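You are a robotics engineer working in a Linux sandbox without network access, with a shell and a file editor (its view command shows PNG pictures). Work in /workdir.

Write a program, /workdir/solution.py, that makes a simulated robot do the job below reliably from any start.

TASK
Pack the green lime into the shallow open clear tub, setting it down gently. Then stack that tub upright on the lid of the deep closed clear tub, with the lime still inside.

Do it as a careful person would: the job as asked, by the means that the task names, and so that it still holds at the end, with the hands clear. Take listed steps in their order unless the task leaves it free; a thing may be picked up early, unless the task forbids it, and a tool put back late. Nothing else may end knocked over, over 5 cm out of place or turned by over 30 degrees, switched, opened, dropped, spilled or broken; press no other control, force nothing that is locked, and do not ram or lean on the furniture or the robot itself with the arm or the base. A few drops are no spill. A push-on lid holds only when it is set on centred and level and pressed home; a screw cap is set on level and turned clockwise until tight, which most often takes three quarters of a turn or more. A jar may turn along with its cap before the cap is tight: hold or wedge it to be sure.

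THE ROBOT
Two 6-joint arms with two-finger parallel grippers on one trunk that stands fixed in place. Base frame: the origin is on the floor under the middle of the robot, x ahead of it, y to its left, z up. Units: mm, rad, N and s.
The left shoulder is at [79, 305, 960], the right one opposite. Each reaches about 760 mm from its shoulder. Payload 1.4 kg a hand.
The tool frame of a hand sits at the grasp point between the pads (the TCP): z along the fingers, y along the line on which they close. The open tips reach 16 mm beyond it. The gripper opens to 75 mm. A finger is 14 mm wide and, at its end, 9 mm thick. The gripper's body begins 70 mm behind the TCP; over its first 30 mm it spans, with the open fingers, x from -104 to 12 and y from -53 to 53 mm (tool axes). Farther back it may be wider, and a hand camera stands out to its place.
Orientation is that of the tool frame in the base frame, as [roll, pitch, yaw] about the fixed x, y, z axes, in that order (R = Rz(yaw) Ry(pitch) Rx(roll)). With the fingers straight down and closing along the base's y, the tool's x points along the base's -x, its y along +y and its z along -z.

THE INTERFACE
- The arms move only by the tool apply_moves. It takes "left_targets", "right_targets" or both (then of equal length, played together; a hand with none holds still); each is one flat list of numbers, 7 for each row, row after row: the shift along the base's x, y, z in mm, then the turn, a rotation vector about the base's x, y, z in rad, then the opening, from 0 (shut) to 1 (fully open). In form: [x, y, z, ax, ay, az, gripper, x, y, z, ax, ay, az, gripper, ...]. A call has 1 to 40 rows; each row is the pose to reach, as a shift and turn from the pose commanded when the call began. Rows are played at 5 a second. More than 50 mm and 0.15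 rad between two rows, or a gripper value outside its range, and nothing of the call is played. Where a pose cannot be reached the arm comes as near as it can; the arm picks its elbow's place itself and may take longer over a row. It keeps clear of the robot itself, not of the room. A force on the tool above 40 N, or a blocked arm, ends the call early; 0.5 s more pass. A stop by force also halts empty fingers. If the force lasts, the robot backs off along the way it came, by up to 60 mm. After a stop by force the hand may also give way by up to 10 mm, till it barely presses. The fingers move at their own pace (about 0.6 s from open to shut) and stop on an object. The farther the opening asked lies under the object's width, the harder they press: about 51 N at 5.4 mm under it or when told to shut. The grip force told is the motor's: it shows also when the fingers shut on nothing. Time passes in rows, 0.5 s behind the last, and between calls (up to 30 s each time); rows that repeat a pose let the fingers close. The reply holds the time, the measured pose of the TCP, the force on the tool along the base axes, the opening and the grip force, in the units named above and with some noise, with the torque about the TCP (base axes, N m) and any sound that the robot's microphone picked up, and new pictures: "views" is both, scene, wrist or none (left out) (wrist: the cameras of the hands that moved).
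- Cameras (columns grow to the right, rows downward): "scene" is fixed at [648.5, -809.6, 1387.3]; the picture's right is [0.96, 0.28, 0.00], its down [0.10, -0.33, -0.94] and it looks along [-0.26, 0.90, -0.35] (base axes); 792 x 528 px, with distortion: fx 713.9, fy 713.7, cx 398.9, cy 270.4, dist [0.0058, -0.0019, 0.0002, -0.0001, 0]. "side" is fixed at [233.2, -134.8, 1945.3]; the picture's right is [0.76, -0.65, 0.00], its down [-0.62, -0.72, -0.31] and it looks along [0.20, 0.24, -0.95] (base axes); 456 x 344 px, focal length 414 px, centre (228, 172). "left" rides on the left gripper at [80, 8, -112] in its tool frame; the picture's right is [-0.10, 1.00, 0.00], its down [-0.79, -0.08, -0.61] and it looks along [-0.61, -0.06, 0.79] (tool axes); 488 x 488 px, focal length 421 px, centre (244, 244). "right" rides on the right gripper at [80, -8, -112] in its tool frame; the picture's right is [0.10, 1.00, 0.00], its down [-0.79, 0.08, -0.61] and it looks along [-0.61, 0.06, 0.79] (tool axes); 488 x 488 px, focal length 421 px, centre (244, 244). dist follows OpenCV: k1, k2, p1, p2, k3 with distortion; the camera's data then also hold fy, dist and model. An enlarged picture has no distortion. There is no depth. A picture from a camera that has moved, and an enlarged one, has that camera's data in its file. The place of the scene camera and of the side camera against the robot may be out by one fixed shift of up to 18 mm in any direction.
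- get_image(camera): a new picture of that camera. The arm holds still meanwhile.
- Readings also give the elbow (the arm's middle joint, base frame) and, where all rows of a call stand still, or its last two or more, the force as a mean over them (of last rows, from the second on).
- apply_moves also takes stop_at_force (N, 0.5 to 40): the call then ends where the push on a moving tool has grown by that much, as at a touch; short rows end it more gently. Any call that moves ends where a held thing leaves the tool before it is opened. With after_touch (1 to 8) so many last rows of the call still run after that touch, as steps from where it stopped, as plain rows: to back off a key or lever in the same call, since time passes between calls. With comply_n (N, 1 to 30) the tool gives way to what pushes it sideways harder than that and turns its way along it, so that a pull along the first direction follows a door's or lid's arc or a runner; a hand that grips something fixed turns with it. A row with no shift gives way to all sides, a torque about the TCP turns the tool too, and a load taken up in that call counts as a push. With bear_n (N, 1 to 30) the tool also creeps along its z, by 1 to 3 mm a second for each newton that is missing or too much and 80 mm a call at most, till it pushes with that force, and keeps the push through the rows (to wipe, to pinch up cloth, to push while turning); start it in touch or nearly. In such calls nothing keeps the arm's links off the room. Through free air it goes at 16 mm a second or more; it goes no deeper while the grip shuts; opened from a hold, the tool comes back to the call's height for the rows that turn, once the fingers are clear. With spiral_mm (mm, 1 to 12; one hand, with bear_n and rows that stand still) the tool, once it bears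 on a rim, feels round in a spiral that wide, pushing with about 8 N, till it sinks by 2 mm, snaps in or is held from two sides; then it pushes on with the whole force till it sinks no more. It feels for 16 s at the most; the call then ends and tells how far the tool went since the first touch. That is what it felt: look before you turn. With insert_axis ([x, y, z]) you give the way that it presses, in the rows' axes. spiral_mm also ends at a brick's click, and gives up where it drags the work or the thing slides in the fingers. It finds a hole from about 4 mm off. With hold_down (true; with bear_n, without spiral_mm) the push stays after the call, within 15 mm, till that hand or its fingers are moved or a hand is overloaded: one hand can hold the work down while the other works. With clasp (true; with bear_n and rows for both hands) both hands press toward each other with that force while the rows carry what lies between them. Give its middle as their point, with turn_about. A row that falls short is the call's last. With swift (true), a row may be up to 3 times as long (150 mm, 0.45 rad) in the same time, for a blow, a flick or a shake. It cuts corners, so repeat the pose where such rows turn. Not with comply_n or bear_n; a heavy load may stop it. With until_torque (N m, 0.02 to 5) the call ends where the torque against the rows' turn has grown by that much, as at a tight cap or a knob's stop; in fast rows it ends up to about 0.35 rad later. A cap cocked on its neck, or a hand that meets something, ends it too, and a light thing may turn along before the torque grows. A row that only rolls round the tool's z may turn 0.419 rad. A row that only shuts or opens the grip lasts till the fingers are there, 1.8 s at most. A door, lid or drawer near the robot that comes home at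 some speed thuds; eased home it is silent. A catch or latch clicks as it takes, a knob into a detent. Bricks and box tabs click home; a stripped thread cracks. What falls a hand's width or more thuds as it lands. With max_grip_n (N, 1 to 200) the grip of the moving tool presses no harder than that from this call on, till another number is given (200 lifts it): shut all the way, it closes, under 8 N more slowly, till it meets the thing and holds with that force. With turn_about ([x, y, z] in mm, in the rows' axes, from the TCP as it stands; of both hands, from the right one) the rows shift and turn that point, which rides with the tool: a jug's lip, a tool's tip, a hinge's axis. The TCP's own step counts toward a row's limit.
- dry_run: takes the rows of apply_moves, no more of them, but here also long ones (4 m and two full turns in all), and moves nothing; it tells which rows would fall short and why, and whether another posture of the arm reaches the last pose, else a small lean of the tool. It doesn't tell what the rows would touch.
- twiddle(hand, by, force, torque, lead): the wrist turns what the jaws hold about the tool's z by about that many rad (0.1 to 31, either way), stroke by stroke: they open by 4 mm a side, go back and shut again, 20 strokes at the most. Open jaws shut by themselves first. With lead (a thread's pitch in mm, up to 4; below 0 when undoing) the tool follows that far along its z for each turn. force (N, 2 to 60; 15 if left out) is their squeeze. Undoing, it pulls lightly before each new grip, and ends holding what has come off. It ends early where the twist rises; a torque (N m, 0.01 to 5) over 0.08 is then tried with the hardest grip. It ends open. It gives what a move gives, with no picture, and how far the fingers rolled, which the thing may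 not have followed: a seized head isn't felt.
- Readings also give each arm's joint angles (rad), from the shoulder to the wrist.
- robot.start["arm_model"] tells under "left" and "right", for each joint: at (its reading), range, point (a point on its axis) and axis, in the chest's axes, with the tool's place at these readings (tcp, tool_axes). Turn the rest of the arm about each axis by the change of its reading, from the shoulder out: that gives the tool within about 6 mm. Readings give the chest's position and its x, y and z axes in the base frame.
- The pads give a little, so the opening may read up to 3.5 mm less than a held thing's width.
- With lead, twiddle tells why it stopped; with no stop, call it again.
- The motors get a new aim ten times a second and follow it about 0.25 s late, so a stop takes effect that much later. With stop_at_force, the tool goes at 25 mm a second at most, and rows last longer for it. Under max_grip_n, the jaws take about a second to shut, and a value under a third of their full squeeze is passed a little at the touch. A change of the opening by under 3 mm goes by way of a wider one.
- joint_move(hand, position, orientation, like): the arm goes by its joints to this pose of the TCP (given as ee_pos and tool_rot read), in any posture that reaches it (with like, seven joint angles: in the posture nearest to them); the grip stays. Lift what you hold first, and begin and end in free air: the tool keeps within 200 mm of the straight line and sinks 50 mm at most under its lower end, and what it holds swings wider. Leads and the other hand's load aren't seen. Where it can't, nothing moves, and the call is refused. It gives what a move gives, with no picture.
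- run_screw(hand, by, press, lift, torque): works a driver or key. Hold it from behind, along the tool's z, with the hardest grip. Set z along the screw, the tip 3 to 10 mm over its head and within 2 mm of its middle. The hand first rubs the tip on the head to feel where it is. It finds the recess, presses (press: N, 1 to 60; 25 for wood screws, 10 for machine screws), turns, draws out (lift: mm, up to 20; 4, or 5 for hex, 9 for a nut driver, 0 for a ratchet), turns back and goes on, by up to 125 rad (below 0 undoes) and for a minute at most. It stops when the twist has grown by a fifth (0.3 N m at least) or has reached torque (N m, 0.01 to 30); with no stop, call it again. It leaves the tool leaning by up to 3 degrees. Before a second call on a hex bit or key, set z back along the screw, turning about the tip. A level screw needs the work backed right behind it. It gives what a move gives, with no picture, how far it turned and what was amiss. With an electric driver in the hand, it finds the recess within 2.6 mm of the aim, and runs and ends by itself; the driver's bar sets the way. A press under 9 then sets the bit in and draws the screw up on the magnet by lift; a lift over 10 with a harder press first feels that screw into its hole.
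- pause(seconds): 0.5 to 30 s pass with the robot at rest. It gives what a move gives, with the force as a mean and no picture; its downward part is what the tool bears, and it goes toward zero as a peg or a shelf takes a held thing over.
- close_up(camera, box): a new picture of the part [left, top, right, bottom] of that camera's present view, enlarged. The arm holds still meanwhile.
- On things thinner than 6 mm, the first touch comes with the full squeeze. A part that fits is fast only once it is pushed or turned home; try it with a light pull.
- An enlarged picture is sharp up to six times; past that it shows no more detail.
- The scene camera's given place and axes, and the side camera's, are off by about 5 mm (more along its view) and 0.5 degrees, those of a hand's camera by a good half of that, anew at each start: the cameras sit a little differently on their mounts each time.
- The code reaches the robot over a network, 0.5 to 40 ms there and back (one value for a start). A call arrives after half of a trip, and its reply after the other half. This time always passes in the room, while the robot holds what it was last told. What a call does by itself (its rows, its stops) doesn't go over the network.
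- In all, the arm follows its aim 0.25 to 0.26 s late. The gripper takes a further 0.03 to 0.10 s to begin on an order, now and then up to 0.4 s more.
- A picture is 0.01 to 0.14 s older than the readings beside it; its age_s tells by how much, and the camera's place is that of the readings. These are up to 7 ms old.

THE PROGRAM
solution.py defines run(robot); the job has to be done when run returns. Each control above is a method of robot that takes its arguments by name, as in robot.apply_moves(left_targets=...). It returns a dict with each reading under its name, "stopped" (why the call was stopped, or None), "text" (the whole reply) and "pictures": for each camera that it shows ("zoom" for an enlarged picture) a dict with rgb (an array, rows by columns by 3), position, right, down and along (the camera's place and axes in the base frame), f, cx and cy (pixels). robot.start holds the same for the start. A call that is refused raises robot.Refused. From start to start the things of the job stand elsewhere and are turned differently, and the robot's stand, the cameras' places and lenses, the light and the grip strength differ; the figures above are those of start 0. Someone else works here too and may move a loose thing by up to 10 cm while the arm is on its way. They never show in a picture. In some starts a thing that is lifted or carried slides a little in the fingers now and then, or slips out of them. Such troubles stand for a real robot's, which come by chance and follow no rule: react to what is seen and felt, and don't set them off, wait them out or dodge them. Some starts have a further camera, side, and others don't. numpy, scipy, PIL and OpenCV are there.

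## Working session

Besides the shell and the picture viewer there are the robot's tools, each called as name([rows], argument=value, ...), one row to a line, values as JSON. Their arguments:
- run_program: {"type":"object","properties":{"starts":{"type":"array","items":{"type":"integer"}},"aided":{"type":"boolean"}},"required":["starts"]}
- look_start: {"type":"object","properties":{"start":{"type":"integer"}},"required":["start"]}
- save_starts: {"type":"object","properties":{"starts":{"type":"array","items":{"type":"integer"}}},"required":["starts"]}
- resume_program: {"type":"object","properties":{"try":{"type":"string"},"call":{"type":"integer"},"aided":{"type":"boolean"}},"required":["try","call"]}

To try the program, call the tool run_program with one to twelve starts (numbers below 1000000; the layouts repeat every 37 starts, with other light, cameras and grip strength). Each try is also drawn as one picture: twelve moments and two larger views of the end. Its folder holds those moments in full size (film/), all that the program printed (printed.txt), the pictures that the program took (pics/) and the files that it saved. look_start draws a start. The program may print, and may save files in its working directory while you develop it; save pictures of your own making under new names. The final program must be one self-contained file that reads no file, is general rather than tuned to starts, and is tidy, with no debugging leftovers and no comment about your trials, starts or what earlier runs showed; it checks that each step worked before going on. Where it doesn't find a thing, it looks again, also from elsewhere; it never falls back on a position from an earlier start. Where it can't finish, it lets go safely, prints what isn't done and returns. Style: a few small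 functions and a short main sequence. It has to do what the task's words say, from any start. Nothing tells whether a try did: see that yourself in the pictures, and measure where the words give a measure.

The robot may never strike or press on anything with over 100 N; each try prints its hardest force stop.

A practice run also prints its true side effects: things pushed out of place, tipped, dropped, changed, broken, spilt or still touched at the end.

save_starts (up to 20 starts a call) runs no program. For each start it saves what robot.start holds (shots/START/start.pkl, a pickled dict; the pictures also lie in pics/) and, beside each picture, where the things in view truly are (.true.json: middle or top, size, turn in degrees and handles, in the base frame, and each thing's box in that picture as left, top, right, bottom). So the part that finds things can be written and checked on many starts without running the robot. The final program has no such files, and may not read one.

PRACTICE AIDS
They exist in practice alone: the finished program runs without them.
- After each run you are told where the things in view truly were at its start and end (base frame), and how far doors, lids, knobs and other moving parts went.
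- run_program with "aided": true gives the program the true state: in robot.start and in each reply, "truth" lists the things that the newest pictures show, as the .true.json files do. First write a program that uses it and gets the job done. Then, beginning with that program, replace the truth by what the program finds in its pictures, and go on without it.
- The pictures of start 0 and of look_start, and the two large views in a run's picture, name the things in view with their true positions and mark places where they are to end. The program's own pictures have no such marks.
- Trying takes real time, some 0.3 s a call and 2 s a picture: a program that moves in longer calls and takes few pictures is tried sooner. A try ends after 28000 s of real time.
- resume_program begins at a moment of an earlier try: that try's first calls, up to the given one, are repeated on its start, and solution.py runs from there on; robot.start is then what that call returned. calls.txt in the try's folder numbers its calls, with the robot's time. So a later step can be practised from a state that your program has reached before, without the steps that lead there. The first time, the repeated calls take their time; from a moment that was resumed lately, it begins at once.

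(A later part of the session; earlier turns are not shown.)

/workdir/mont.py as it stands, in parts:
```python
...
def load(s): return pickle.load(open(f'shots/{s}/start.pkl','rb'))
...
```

View /workdir/my/scene0.png

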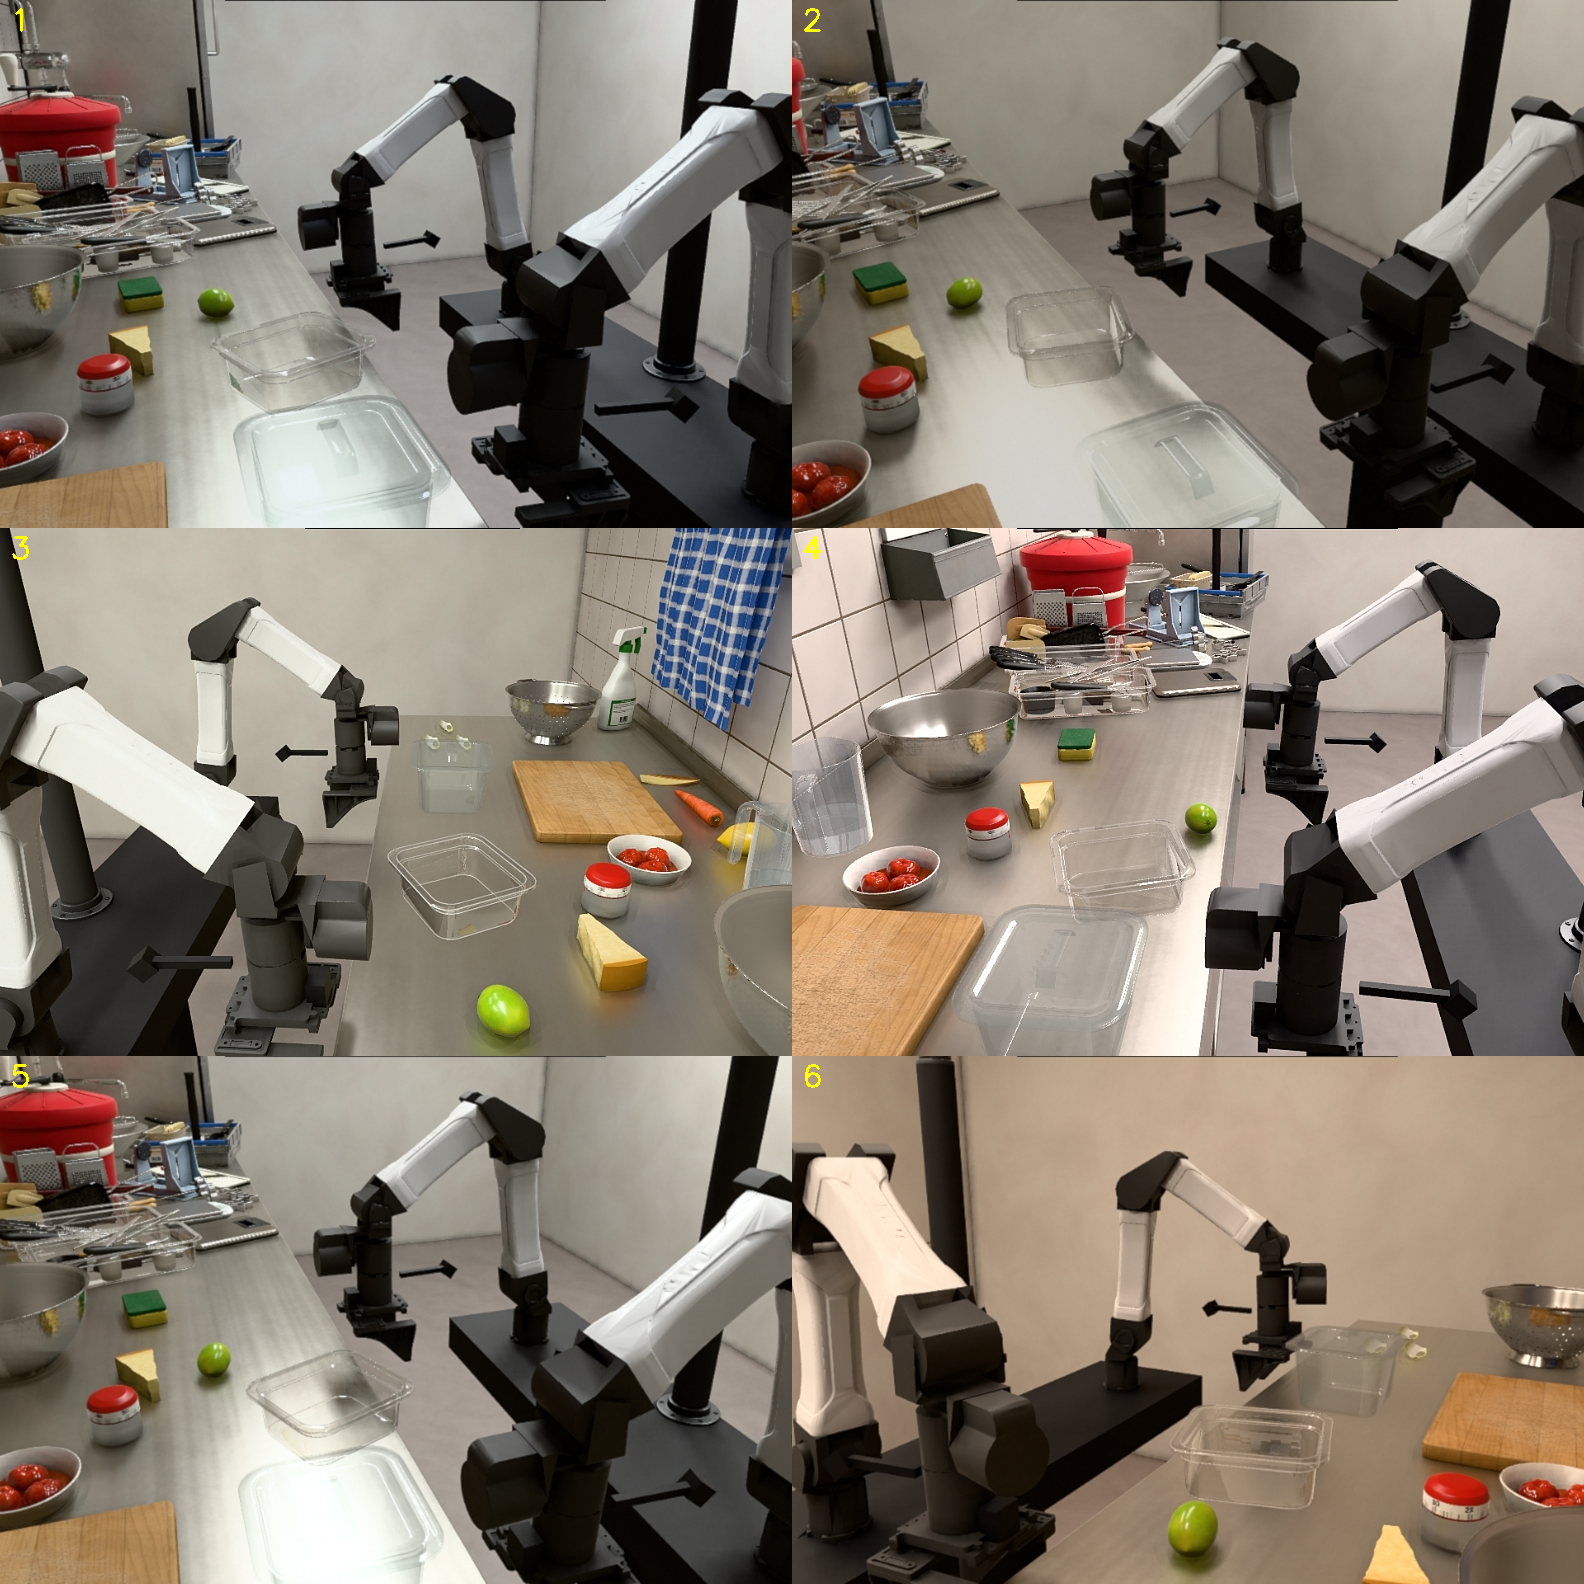

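View /workdir/my/side.png

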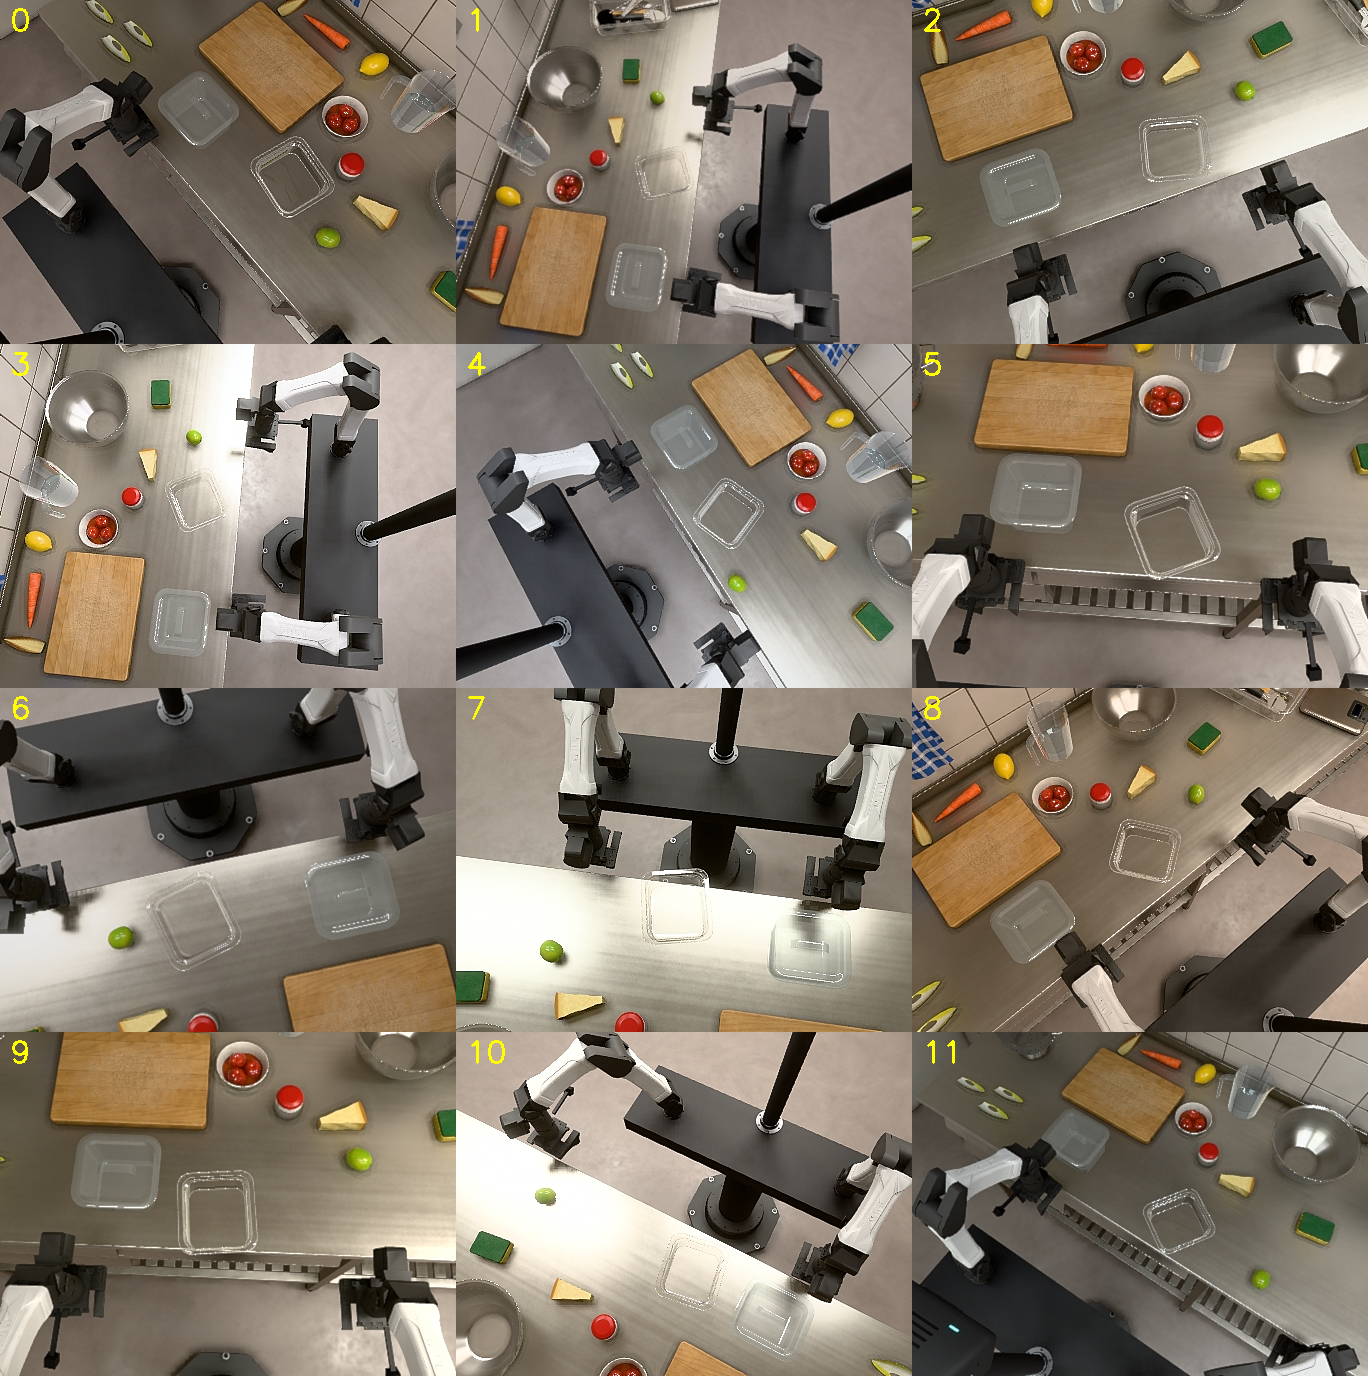

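```bash
cd /workdir; cat > solution.py <<'E'
import numpy as np, pickle
from scipy.spatial.transform import Rotation as Rot
LOG=[]
def proj(c,P):
    d=np.asarray(P,float)-c['position']
    z=d@c['along']
    return np.stack([c['cx']+c['f']*(d@c['right'])/z,c['cy']+c['f']*(d@c['down'])/z],-1)
def tool_R(head,tilt):
    return Rot.from_euler('z',head,degrees=True)*Rot.from_euler('y',-tilt,degrees=True)*Rot.from_matrix(np.diag([-1.,1,-1]))
class B:
    def __init__(s,robot): s.r=robot; s.last=robot.start
    def pose(s,h): return np.array(s.last[h+'_ee_pos']),Rot.from_euler('xyz',s.last[h+'_tool_rot'])
    def call(s,name,**k):
        r=getattr(s.r,name)(**k)
        LOG.append((name,k,r))
        if 'left_ee_pos' in r: s.last=r
        return r
    def go(s,h,p,R,g=1,step=35,**k):
        p0,R0=s.pose(h)
        d=np.array(p)-p0; w=(R*R0.inv()).as_rotvec()
        n=int(max(1,np.ceil(np.linalg.norm(d)/step),np.ceil(np.linalg.norm(w)/.12)))
        rows=[x for i in range(1,n+1) for x in [*(d*i/n),*(w*i/n),g]]
        r=s.call('apply_moves',**{h+'_targets':[float(x) for x in rows]},**k)
        p1,R1=s.pose(h)
        print(h,np.round(p),'err',np.round(p1-p,1),np.round(np.degrees((R1*R.inv()).as_rotvec()),1),r['stopped'],r[h+'_contact_force'])
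        return r
def run(robot):
    b=B(robot)
    T={t['name']:t for t in robot.start['truth']}
    for cam in ('scene','side'):
        c=robot.start['pictures'][cam]
        for n in ('leaf tub','clear tub'):
            u=proj(c,T[n]['centre']); r=125*c['f']/np.linalg.norm(c['position']-T[n]['centre'])
            rep=b.call('close_up',camera=cam,box=[int(u[0]-r),int(u[1]-r),int(u[0]+r),int(u[1]+r)])
    print(rep['text']); print(rep.keys())
    p,R=b.pose('left'); b.go('left',p+[0,0,220],R)
    p,R=b.pose('right'); b.go('right',p+[0,0,220],R)
    r=b.go('left',[400,280,1130],tool_R(0,0),views='wrist')
    print(r['text'])
    b.go('left',[450,280,1070],tool_R(0,15),views='wrist')
    b.go('left',[370,280,1060],tool_R(0,40),views='wrist')
    b.go('left',[420,100,1100],tool_R(-35,0),views='wrist')
    b.go('left',[480,50,1020],tool_R(-35,15),views='wrist')
    b.go('left',[430,60,990],tool_R(-30,45),views='wrist')
    b.go('left',[350,150,1100],tool_R(-30,15))
    b.go('right',[460,-220,1020],tool_R(10,0),views='wrist')
    b.go('right',[500,-180,980],tool_R(10,15),views='wrist')
    pickle.dump(LOG,open('log.pkl','wb'))
E
```

```text
(no output)
```

run_program(starts=[0], aided=true)

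```text
start 0: the program ran to its end; ended at 16 s after 15 calls; force stops 0; side effects: none; picture: runs/003_start0/film.png
truly, at the start (base frame, mm): lime middle [526.0, -174.0, 923.0], turned -54.0 degrees; leaf tub middle [557.0, -4.0, 932.0], turned 80.0 degrees; tub lid middle [490.0, 280.0, 1006.0], turned -90.0 degrees; clear tub middle [490.0, 280.0, 950.0], turned -90.0 degrees; chicory leaf middle [453.0, 620.0, 907.0], turned -88.0 degrees; baking drawer middle [527.0, 572.0, 731.0], slid to 0.0 (shut 0.0, open 380.0); chicory leaf middle [533.0, 620.0, 906.0], turned -88.0 degrees; sponge middle [665.0, -470.0, 916.0]; hard cheese middle [666.0, -202.0, 918.0], turned -75.0 degrees; chicory leaf middle [493.0, 761.0, 906.0], turned -88.0 degrees; cloth drawer middle [527.0, 38.0, 731.0], slid to 0.0 (shut 0.0, open 380.0); tin drawer middle [527.0, 572.0, 559.0], slid to 0.0 (shut 0.0, open 380.0)
truly, at the end (base frame, mm): lime middle [526.0, -174.0, 923.0], turned -54.0 degrees; leaf tub middle [557.0, -4.0, 932.0], turned 80.0 degrees; tub lid middle [490.0, 280.0, 1006.0], turned -90.0 degrees; hard cheese middle [666.0, -202.0, 918.0], turned -75.0 degrees; dial middle [700.0, -80.0, 948.0], turned to 0.0 degrees (shut 0.0, open 355.0); kitchen timer middle [700.0, -80.0, 917.0], turned -90.0 degrees; clear tub middle [490.0, 280.0, 950.0], turned -90.0 degrees; cloth drawer middle [527.0, 38.0, 731.0], slid to 0.0 (shut 0.0, open 380.0); sponge middle [665.0, -470.0, 916.0]; stewed tomato middle [796.0, 5.0, 916.0], turned 0.0 degrees; stewed tomato middle [773.0, 43.0, 915.0], turned -63.0 degrees; tomato dish middle [795.0, 30.0, 916.0], turned -90.0 degrees; stewed tomato middle [817.0, 43.0, 917.0], turned 148.0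 degrees; steel mixing bowl middle [860.0, -340.0, 962.0], turned -90.0 degrees
truly, parts that move: baking drawer slides from 0 (shut) to 380 (open) mm: 0 at the start, 0 to 0 on the way, 0 at the end; cloth drawer slides from 0 (shut) to 380 (open) mm: 0 at the start, 0 to 0 on the way, 0 at the end; tin drawer slides from 0 (shut) to 380 (open) mm: 0 at the start, 0 to 0 on the way, 0 at the end; dial turns from 0 (shut) to 355 (open) degrees: 0 at the start, 0 to 0 on the way, 0 at the end
3.70 times; it has an f, cx and cy of its own
dict_keys(['stopped', 'text', '3.70 times; it has an f, cx and cy of its own', 'truth', 'pictures'])
left [ 291.  377. 1107.] err [ -1.4  -0.4 -72.9] [ 0.1 -0.1  0.1] None [-3.6, -2.7, -2.5]
right [ 293. -378. 1104.] err [  0.2   0.1 -71. ] [0. 0. 0.] None [-5.4, 0.7, -5.2]
left [ 400  280 1130] err [-108.    96.4  -96.3] [ 0.5 -0.  -0.2] None [-0.6, -0.3, -0.2]
time: 3.9
left_ee_pos: [292.0, 376.4, 1033.7]
left_tool_rot: [3.133, 0.0, 3.138]
left_contact_force: [-0.6, -0.3, -0.2]
left_ft_torque: [-0.03, 0.02, 0.0]
left_finger_gap: 75.0
left_grasp_force: 0.0
left_joint angles: [-0.264, 0.072, 0.0, 1.538, 1.531, 1.58, -0.267]
left_elbow: [96.6, 310.1, 1224.9]
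left hand out of reach, approached as far as the arm can: row 1 (row 1: joint 4 at its end (1 is at the shoulder); short by 26.0 mm and 0.0 rad)
right_ee_pos: [293.1, -377.8, 1033.6]
right_tool_rot: [-3.137, 0.002, -3.129]
right_contact_force: [-2.6, 0.8, -2.8]
right_ft_torque: [-0.02, -0.02, -0.03]
right_finger_gap: 74.9
right_grasp_force: 0.0
right_joint angles: [-0.269, 0.075, 0.0, 1.532, 1.531, 1.576, -0.281]
right_elbow: [99.4, -309.6, 1224.6]
left joints allow a turn about the tool's z of: [1.745, -2.443]
chest position: [-0.0, 0.1, 960.1]
chest axes: [[1.0, 0.0, 0.0], [0.0, 1.0, 0.0], [0.0, 0.0, 1.0]]
left [ 450  280 1070] err [-19.1  12.1  -4.8] [-0.1  1.1 -0.1] None [-9.0, 0.0, -5.7]
left [ 370  280 1060] err [ 3.8 -1.9 -0.1] [ 0.1  0.2 -0.3] None [2.9, -0.6, 4.7]
left [ 420  100 1100] err [-20.3  75.  -17.4] [ -4.6 -16.5  14.3] None [-6.6, 3.5, -7.0]
left [ 480   50 1020] err [-50.   76.1  36.9] [ 1.3 -1.8  9.2] None [-3.4, 2.4, -2.2]
left [430  60 990] err [ 2.1 -3.9 -3.9] [ 0.1  0.3 -0.9] None [5.4, -3.3, 1.7]
left [ 350  150 1100] err [ 2.1 -4.1 -4.4] [-0.7 -2.1 -0.1] None [0.2, -2.0, 0.7]
right [ 460 -220 1020] err [-128.7 -121.8   10.9] [-0.1 -0.5 -6.9] None [-5.0, 0.0, -3.5]
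right [ 500 -180  980] err [-1.2  1.7  3.8] [ 0.1 -0.1 -0.3] None [-11.1, -4.4, -5.3]
```

```bash
cd /workdir; ls -R runs/003_start0 | head -80; cat runs/003_start0/calls.txt | cut -c1-200
```

```text
runs/003_start0:
calls.txt
film
film.png
log.pkl
pics
printed.txt
solution.py

runs/003_start0/film:
00_0s.png
01_0s.png
02_6s.png
03_6s.png
04_6s.png
05_6s.png
06_11s.png
07_11s.png
08_11s.png
09_11s.png
10_16s.png
11_16s.png

runs/003_start0/pics:
000_left.json
000_left.png
000_right.json
000_right.png
000_scene.json
000_scene.png
000_side.json
000_side.png
001_zoom.json
001_zoom.png
002_zoom.json
002_zoom.png
003_zoom.json
003_zoom.png
004_zoom.json
004_zoom.png
007_left.json
007_left.png
008_left.json
008_left.png
010_left.json
010_left.png
011_left.json
011_left.png
012_left.json
012_left.png
013_left.json
013_left.png
016_right.json
016_right.png
017_right.json
017_right.png
1 0.1 s close_up
2 0.1 s close_up
3 0.1 s close_up
4 0.1 s close_up
5 1.7 s apply_moves
6 3.2 s apply_moves
7 3.9 s apply_moves
8 5.6 s apply_moves
9 7.0 s apply_moves
10 8.5 s apply_moves
11 9.6 s apply_moves
12 11.2 s apply_moves
13 12.8 s apply_moves
14 13.7 s apply_moves
15 15.7 s apply_moves
```

View /workdir/runs/003_start0/film.png

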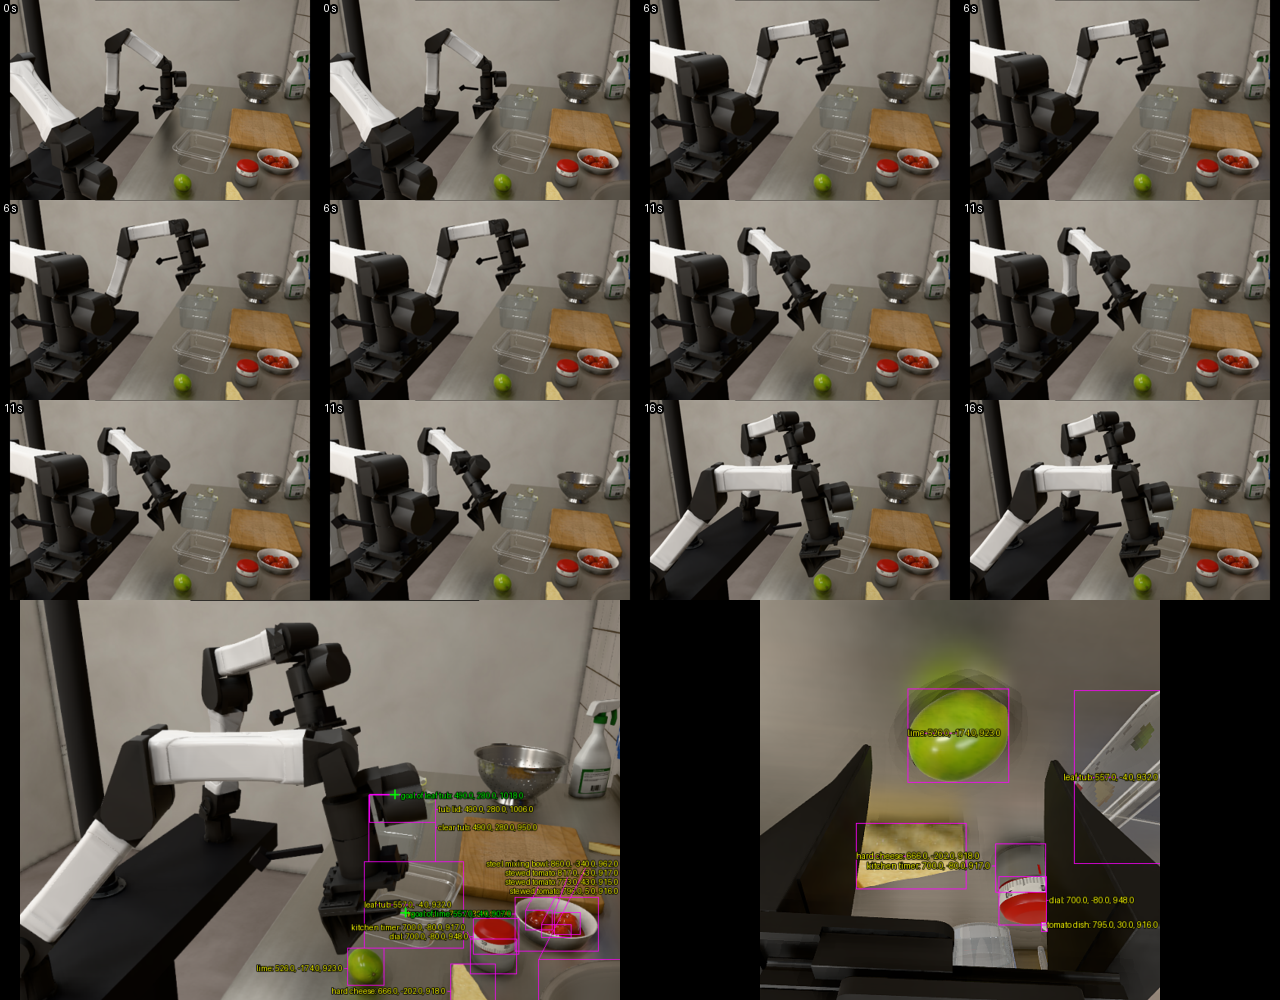

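```bash
cd /workdir; cat > m.py <<'E'
import sys,cv2,numpy as np
def mont(ims,cols,size=None):
    ims=[cv2.imread(i) if isinstance(i,str) else i for i in ims]
    if size: ims=[cv2.resize(i,None,fx=size/max(i.shape[:2]),fy=size/max(i.shape[:2]),interpolation=cv2.INTER_AREA if size<max(i.shape[:2]) else cv2.INTER_CUBIC) for i in ims]
    H=max(i.shape[0] for i in ims);W=max(i.shape[1] for i in ims)
    out=np.zeros((H*((len(ims)+cols-1)//cols),W*cols,3),np.uint8)
    for k,i in enumerate(ims):
        if i.ndim==2: i=np.dstack([i]*3)
        out[k//cols*H:k//cols*H+i.shape[0],k%cols*W:k%cols*W+i.shape[1]]=i
    return out
if __name__=='__main__':
    cv2.imwrite(sys.argv[1],mont(sys.argv[4:],int(sys.argv[2]),int(sys.argv[3])))
E
cd runs/003_start0/pics; cat 00[1-4]*.json; python3 -c "
import cv2
for i in range(1,5): print(cv2.imread(f'00{i}_zoom.png').shape)"; python3 ../../../m.py ../../../my/a.png 2 780 00[1-4]_zoom.png;  python3 ../../../m.py ../../../my/b.png 3 600 008_left.png 01[0-3]_left.png 017_right.png
```

```text
{"position": [648.5, -809.6, 1387.3], "right": [0.961, 0.2767, 0.0], "down": [0.0958, -0.3327, -0.9381], "along": [-0.2596, 0.9015, -0.3462], "f": 1947.7, "cx": 106.5, "cy": -59.0, "age_s": 0.082}{"position": [648.5, -809.6, 1387.3], "right": [0.961, 0.2767, 0.0], "down": [0.0958, -0.3327, -0.9381], "along": [-0.2596, 0.9015, -0.3462], "f": 2475.9, "cx": 83.6, "cy": 195.7, "age_s": 0.065}{"position": [233.2, -134.8, 1945.3], "right": [0.7558, -0.6548, 0.0], "down": [-0.6223, -0.7183, -0.3112], "along": [0.2038, 0.2352, -0.9503], "f": 1467.6, "cx": 9.9, "cy": 145.4, "age_s": 0.084}{"position": [233.2, -134.8, 1945.3], "right": [0.7558, -0.6548, 0.0], "down": [-0.6223, -0.7183, -0.3112], "along": [0.2038, 0.2352, -0.9503], "f": 1530.7, "cx": 337.1, "cy":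 381.0, "age_s": 0.094}(524, 792, 3)
(524, 792, 3)
(344, 456, 3)
(344, 456, 3)
```

View /workdir/my/a.png

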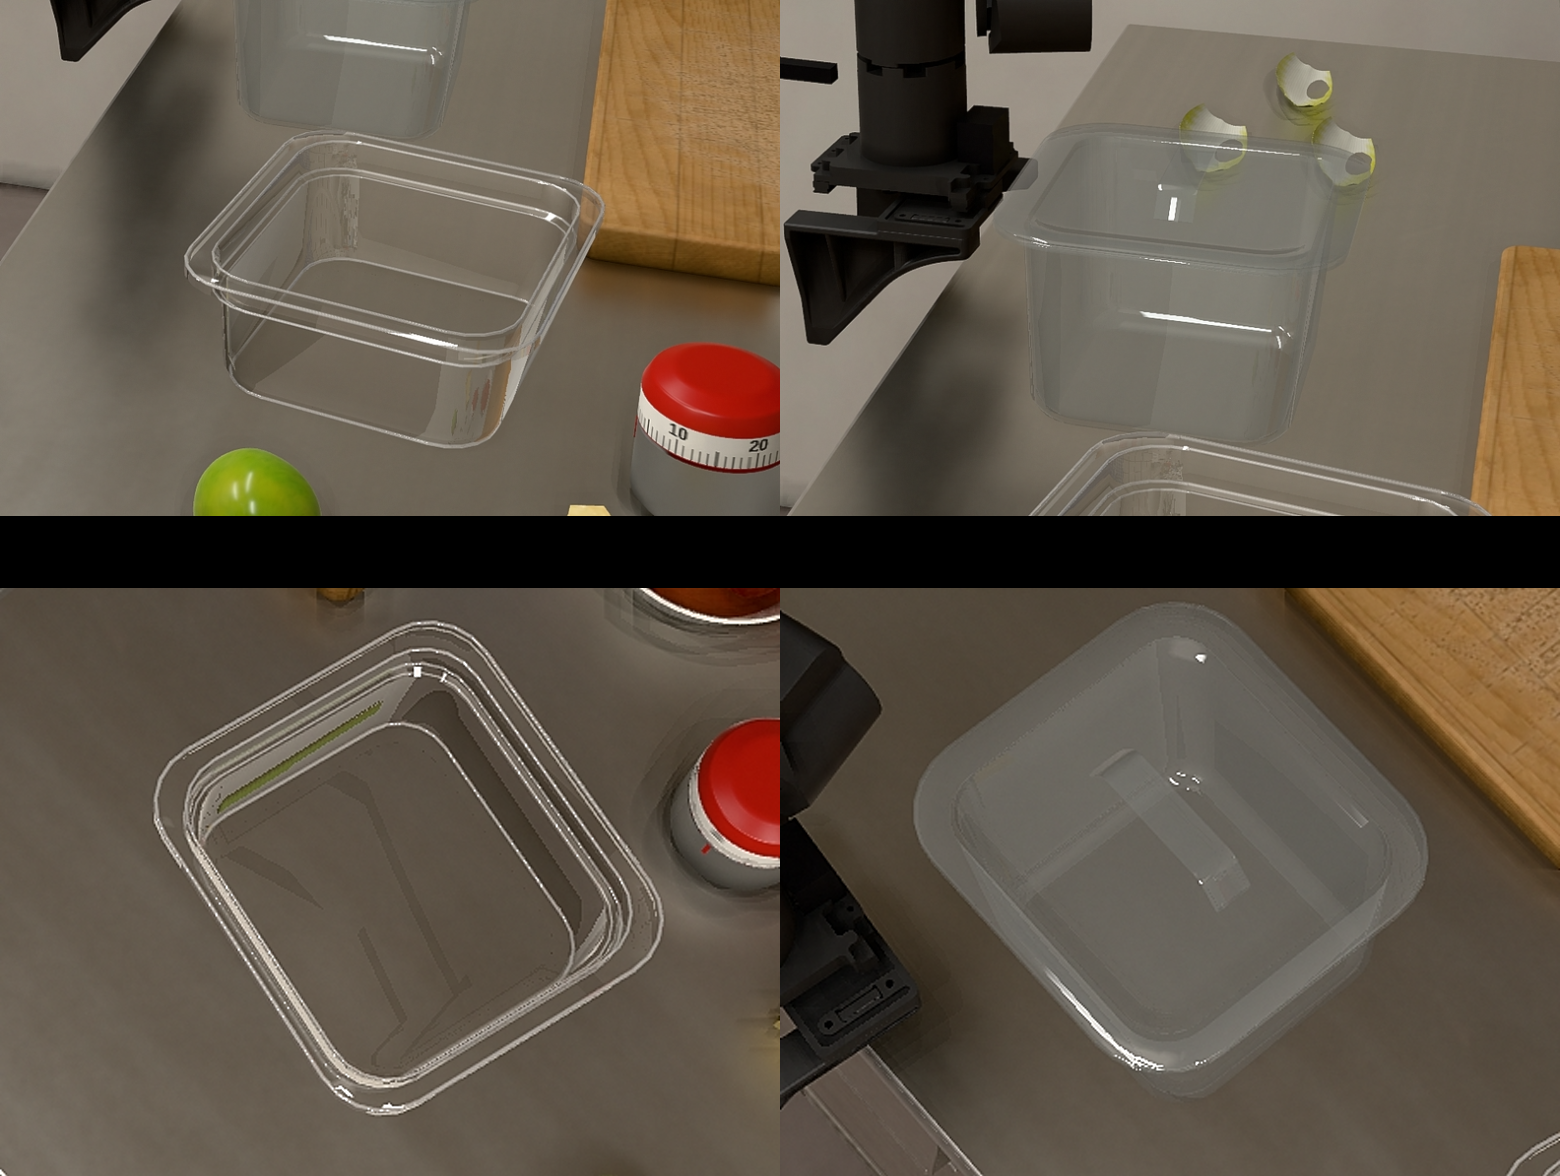

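View /workdir/my/b.png

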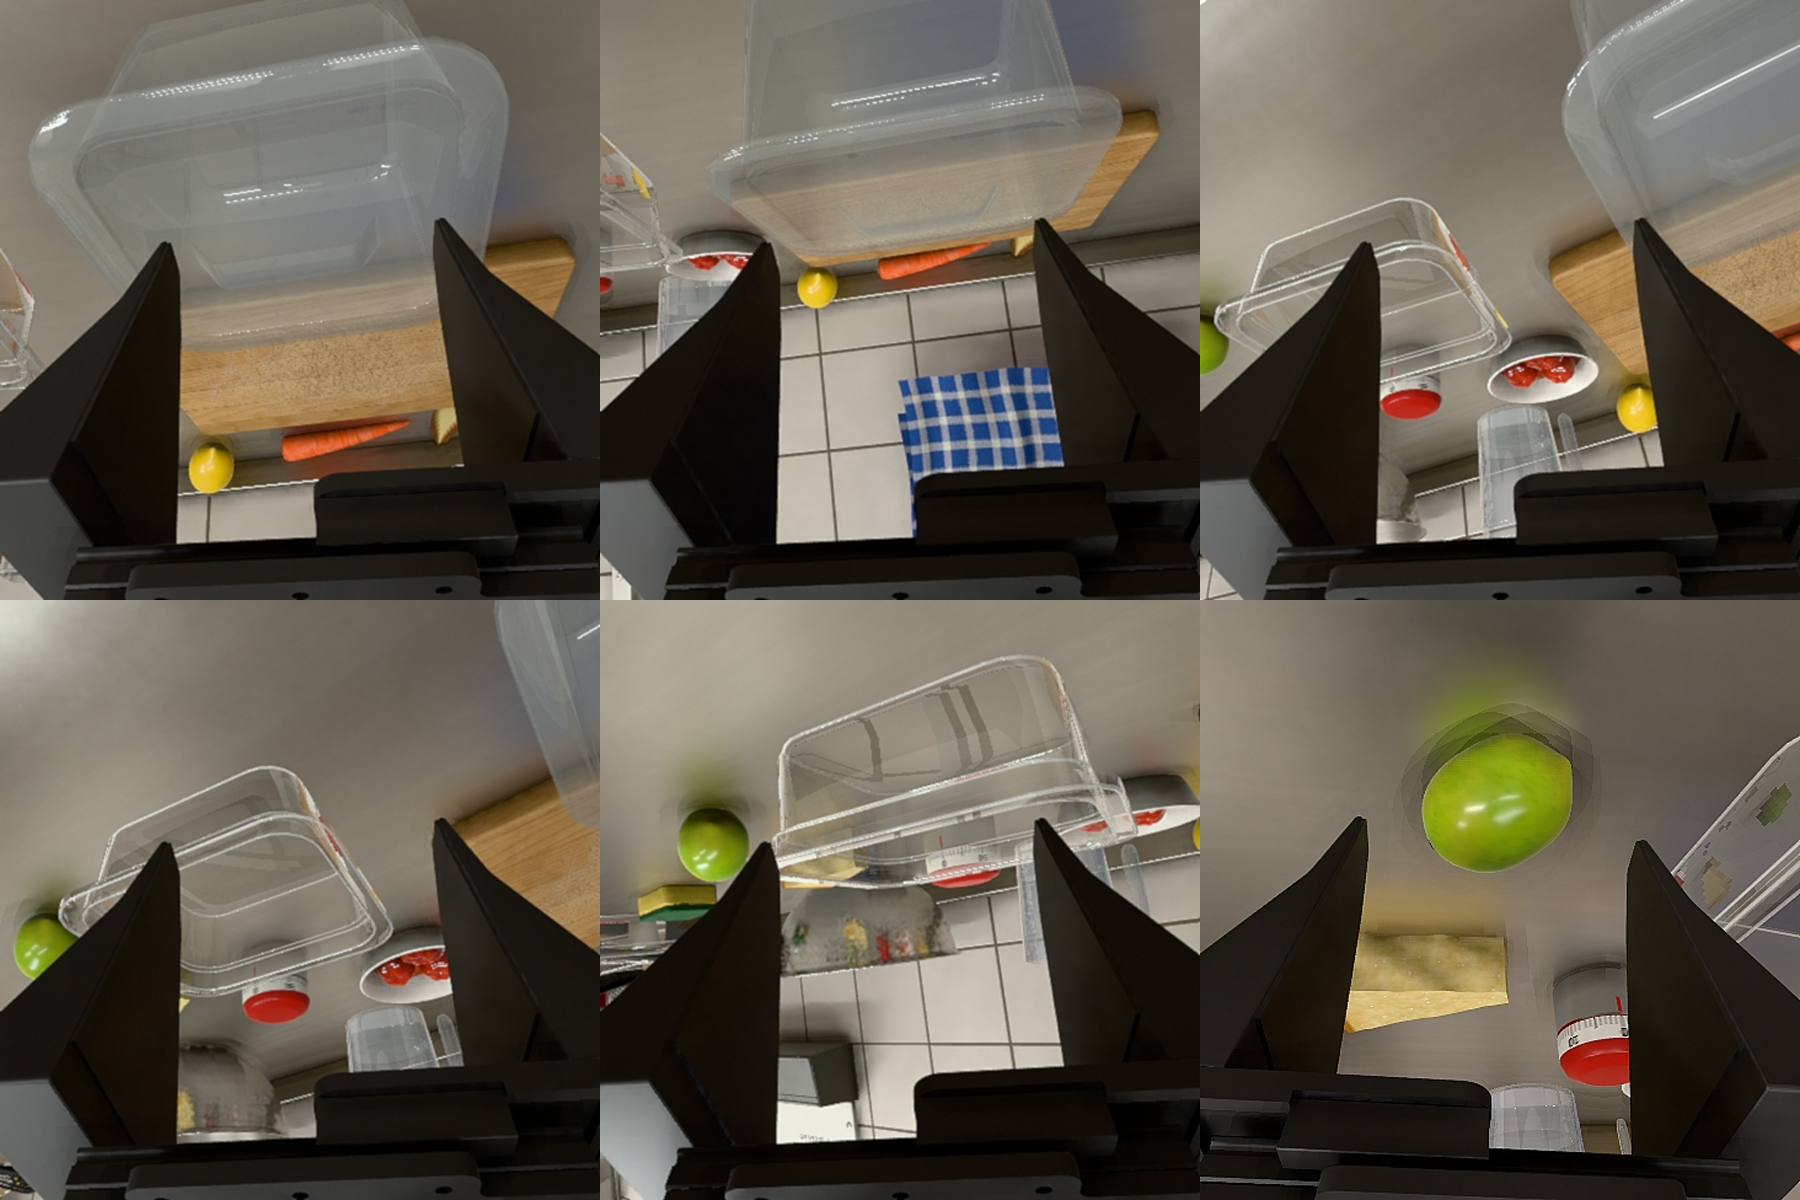

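```bash
cd /workdir; cat > kin.py <<'E'
import numpy as np
from scipy.spatial.transform import Rotation as Rot
def rotvec(v):
    return Rot.from_rotvec(v).as_matrix()
def tool_R(head,tilt,roll=0,side=0):
    return (Rot.from_euler('z',head,degrees=True)*Rot.from_euler('x',side,degrees=True)*Rot.from_euler('y',-tilt,degrees=True)).as_matrix()@np.diag([-1.,1,-1])@Rot.from_euler('z',roll,degrees=True).as_matrix()
class Kin:
    def __init__(s,start,hand):
        m=start['arm_model'][hand]; k=[0,1,3,4,5,6]
        chest=np.array(start['chest position'])
        s.q0=np.array(m['at'])[k]; s.lim=np.array(m['range'])[k]
        s.pt=np.array(m['point'])[k]+chest; s.ax=np.array(m['axis'])[k]; s.ax/=np.linalg.norm(s.ax,axis=1)[:,None]
        s.tcp=np.array(m['tcp'])+chest; s.R=Rot.from_matrix(np.array(m['tool_axes']).T).as_matrix()
    def fk(s,q):
        R=np.eye(3);t=np.zeros(3);P=[];A=[]
        for Ri,p,a in zip(rotvec(s.ax*(q-s.q0)[:,None]),s.pt,s.ax):
            P.append(R@p+t);A.append(R@a)
            t=R@(p-Ri@p)+t;R=R@Ri
        return R@s.tcp+t,R@s.R,np.array(P),np.array(A)
    def ik(s,p,R,q=None):
        q=s.q0.copy() if q is None else q.copy()
        for i in range(40):
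            pc,Rc,P,A=s.fk(q)
            e=np.r_[p-pc,200*Rot.from_matrix(R@Rc.T).as_rotvec()]
            if np.linalg.norm(e)<.3: return q,min((q-s.lim[:,0]).min(),(s.lim[:,1]-q).min())
            J=np.vstack([np.cross(A,pc-P).T,200*A.T])
            d=np.linalg.solve(J.T@J+100*np.eye(6),J.T@e)
            q=q+d*min(1,.5/np.abs(d).max())
        return q,-1
E
python3 -c "
from kin import *
import pickle
st=pickle.load(open('shots/0/start.pkl','rb'));K=Kin(st,'left')
print('min tilt with margin .08; rows z, cols r')
rs=range(200,720,40);print('    ',*[f'{r:4d}' for r in rs])
for z in [920,950,990,1030,1070,1110,1150,1200,1250,1300]:
    o=[]
    for r in rs:
        for t in range(-30,90,3):
            q,m=K.ik(np.array([60+r,300,z]),tool_R(0,t))
            if m>.08 and q[2]>0.55: break
        o.append(t)
    print(z,*[f'{t:4d}' for t in o])
print(K.ik(np.array([60+600,300,923]),tool_R(0,30)))
print(K.ik(np.array([60+500,300,923]),tool_R(0,30)))
"
python3 -c "
import cv2,numpy as np
from m import mont
o=[]
for f,b in [('002_zoom',(200,100,620,300)),('004_zoom',(120,40,360,240)),('008_left',(0,0,440,320)),('010_left',(80,40,440,240))]:
    i=cv2.imread('runs/003_start0/pics/'+f+'.png')[b[1]:b[3],b[0]:b[2]]
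    i=cv2.resize(i,None,fx=900/i.shape[1],fy=900/i.shape[1],interpolation=cv2.INTER_CUBIC).astype(np.float32)
    o.append(np.clip(128+6*(i-cv2.GaussianBlur(i,(0,0),25)),0,255).astype(np.uint8))
cv2.imwrite('my/a.png',mont(o,2))"
```

```text
min tilt with margin .08; rows z, cols r
      200  240  280  320  360  400  440  480  520  560  600  640  680
920  -27  -24  -18  -12   -9   -3    3    9   18   27   36   45   54
950  -18  -15  -12   -9   -3    0    6   12   21   30   39   48   57
990   -6   -6   -3    0    3    9   12   18   27   36   45   51   60
1030    6    6    6    9   12   15   18   24   33   39   48   57   66
1070   18   15   15   15   18   21   24   30   39   45   54   60   69
1110   27   24   24   24   27   27   33   39   45   51   60   66   75
1150   36   33   33   33   33   36   39   45   51   57   66   72   81
1200   48   45   42   42   42   45   51   54   60   66   72   81   87
1250   57   54   51   51   54   57   60   66   69   75   81   87   87
1300   66   63   63   63   63   66   72   75   81   87   87   87   87
(array([1.01164106e-04, 1.26082232e+00, 1.17123968e-01, 1.22971751e+00,
       1.57080465e+00, 6.35676329e-05]), -1)
(array([2.25873067e-04, 5.90463943e-01, 1.32486685e+00, 7.02576936e-01,
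       1.57081691e+00, 1.68674427e-04]), np.float64(0.833313063925515))
```

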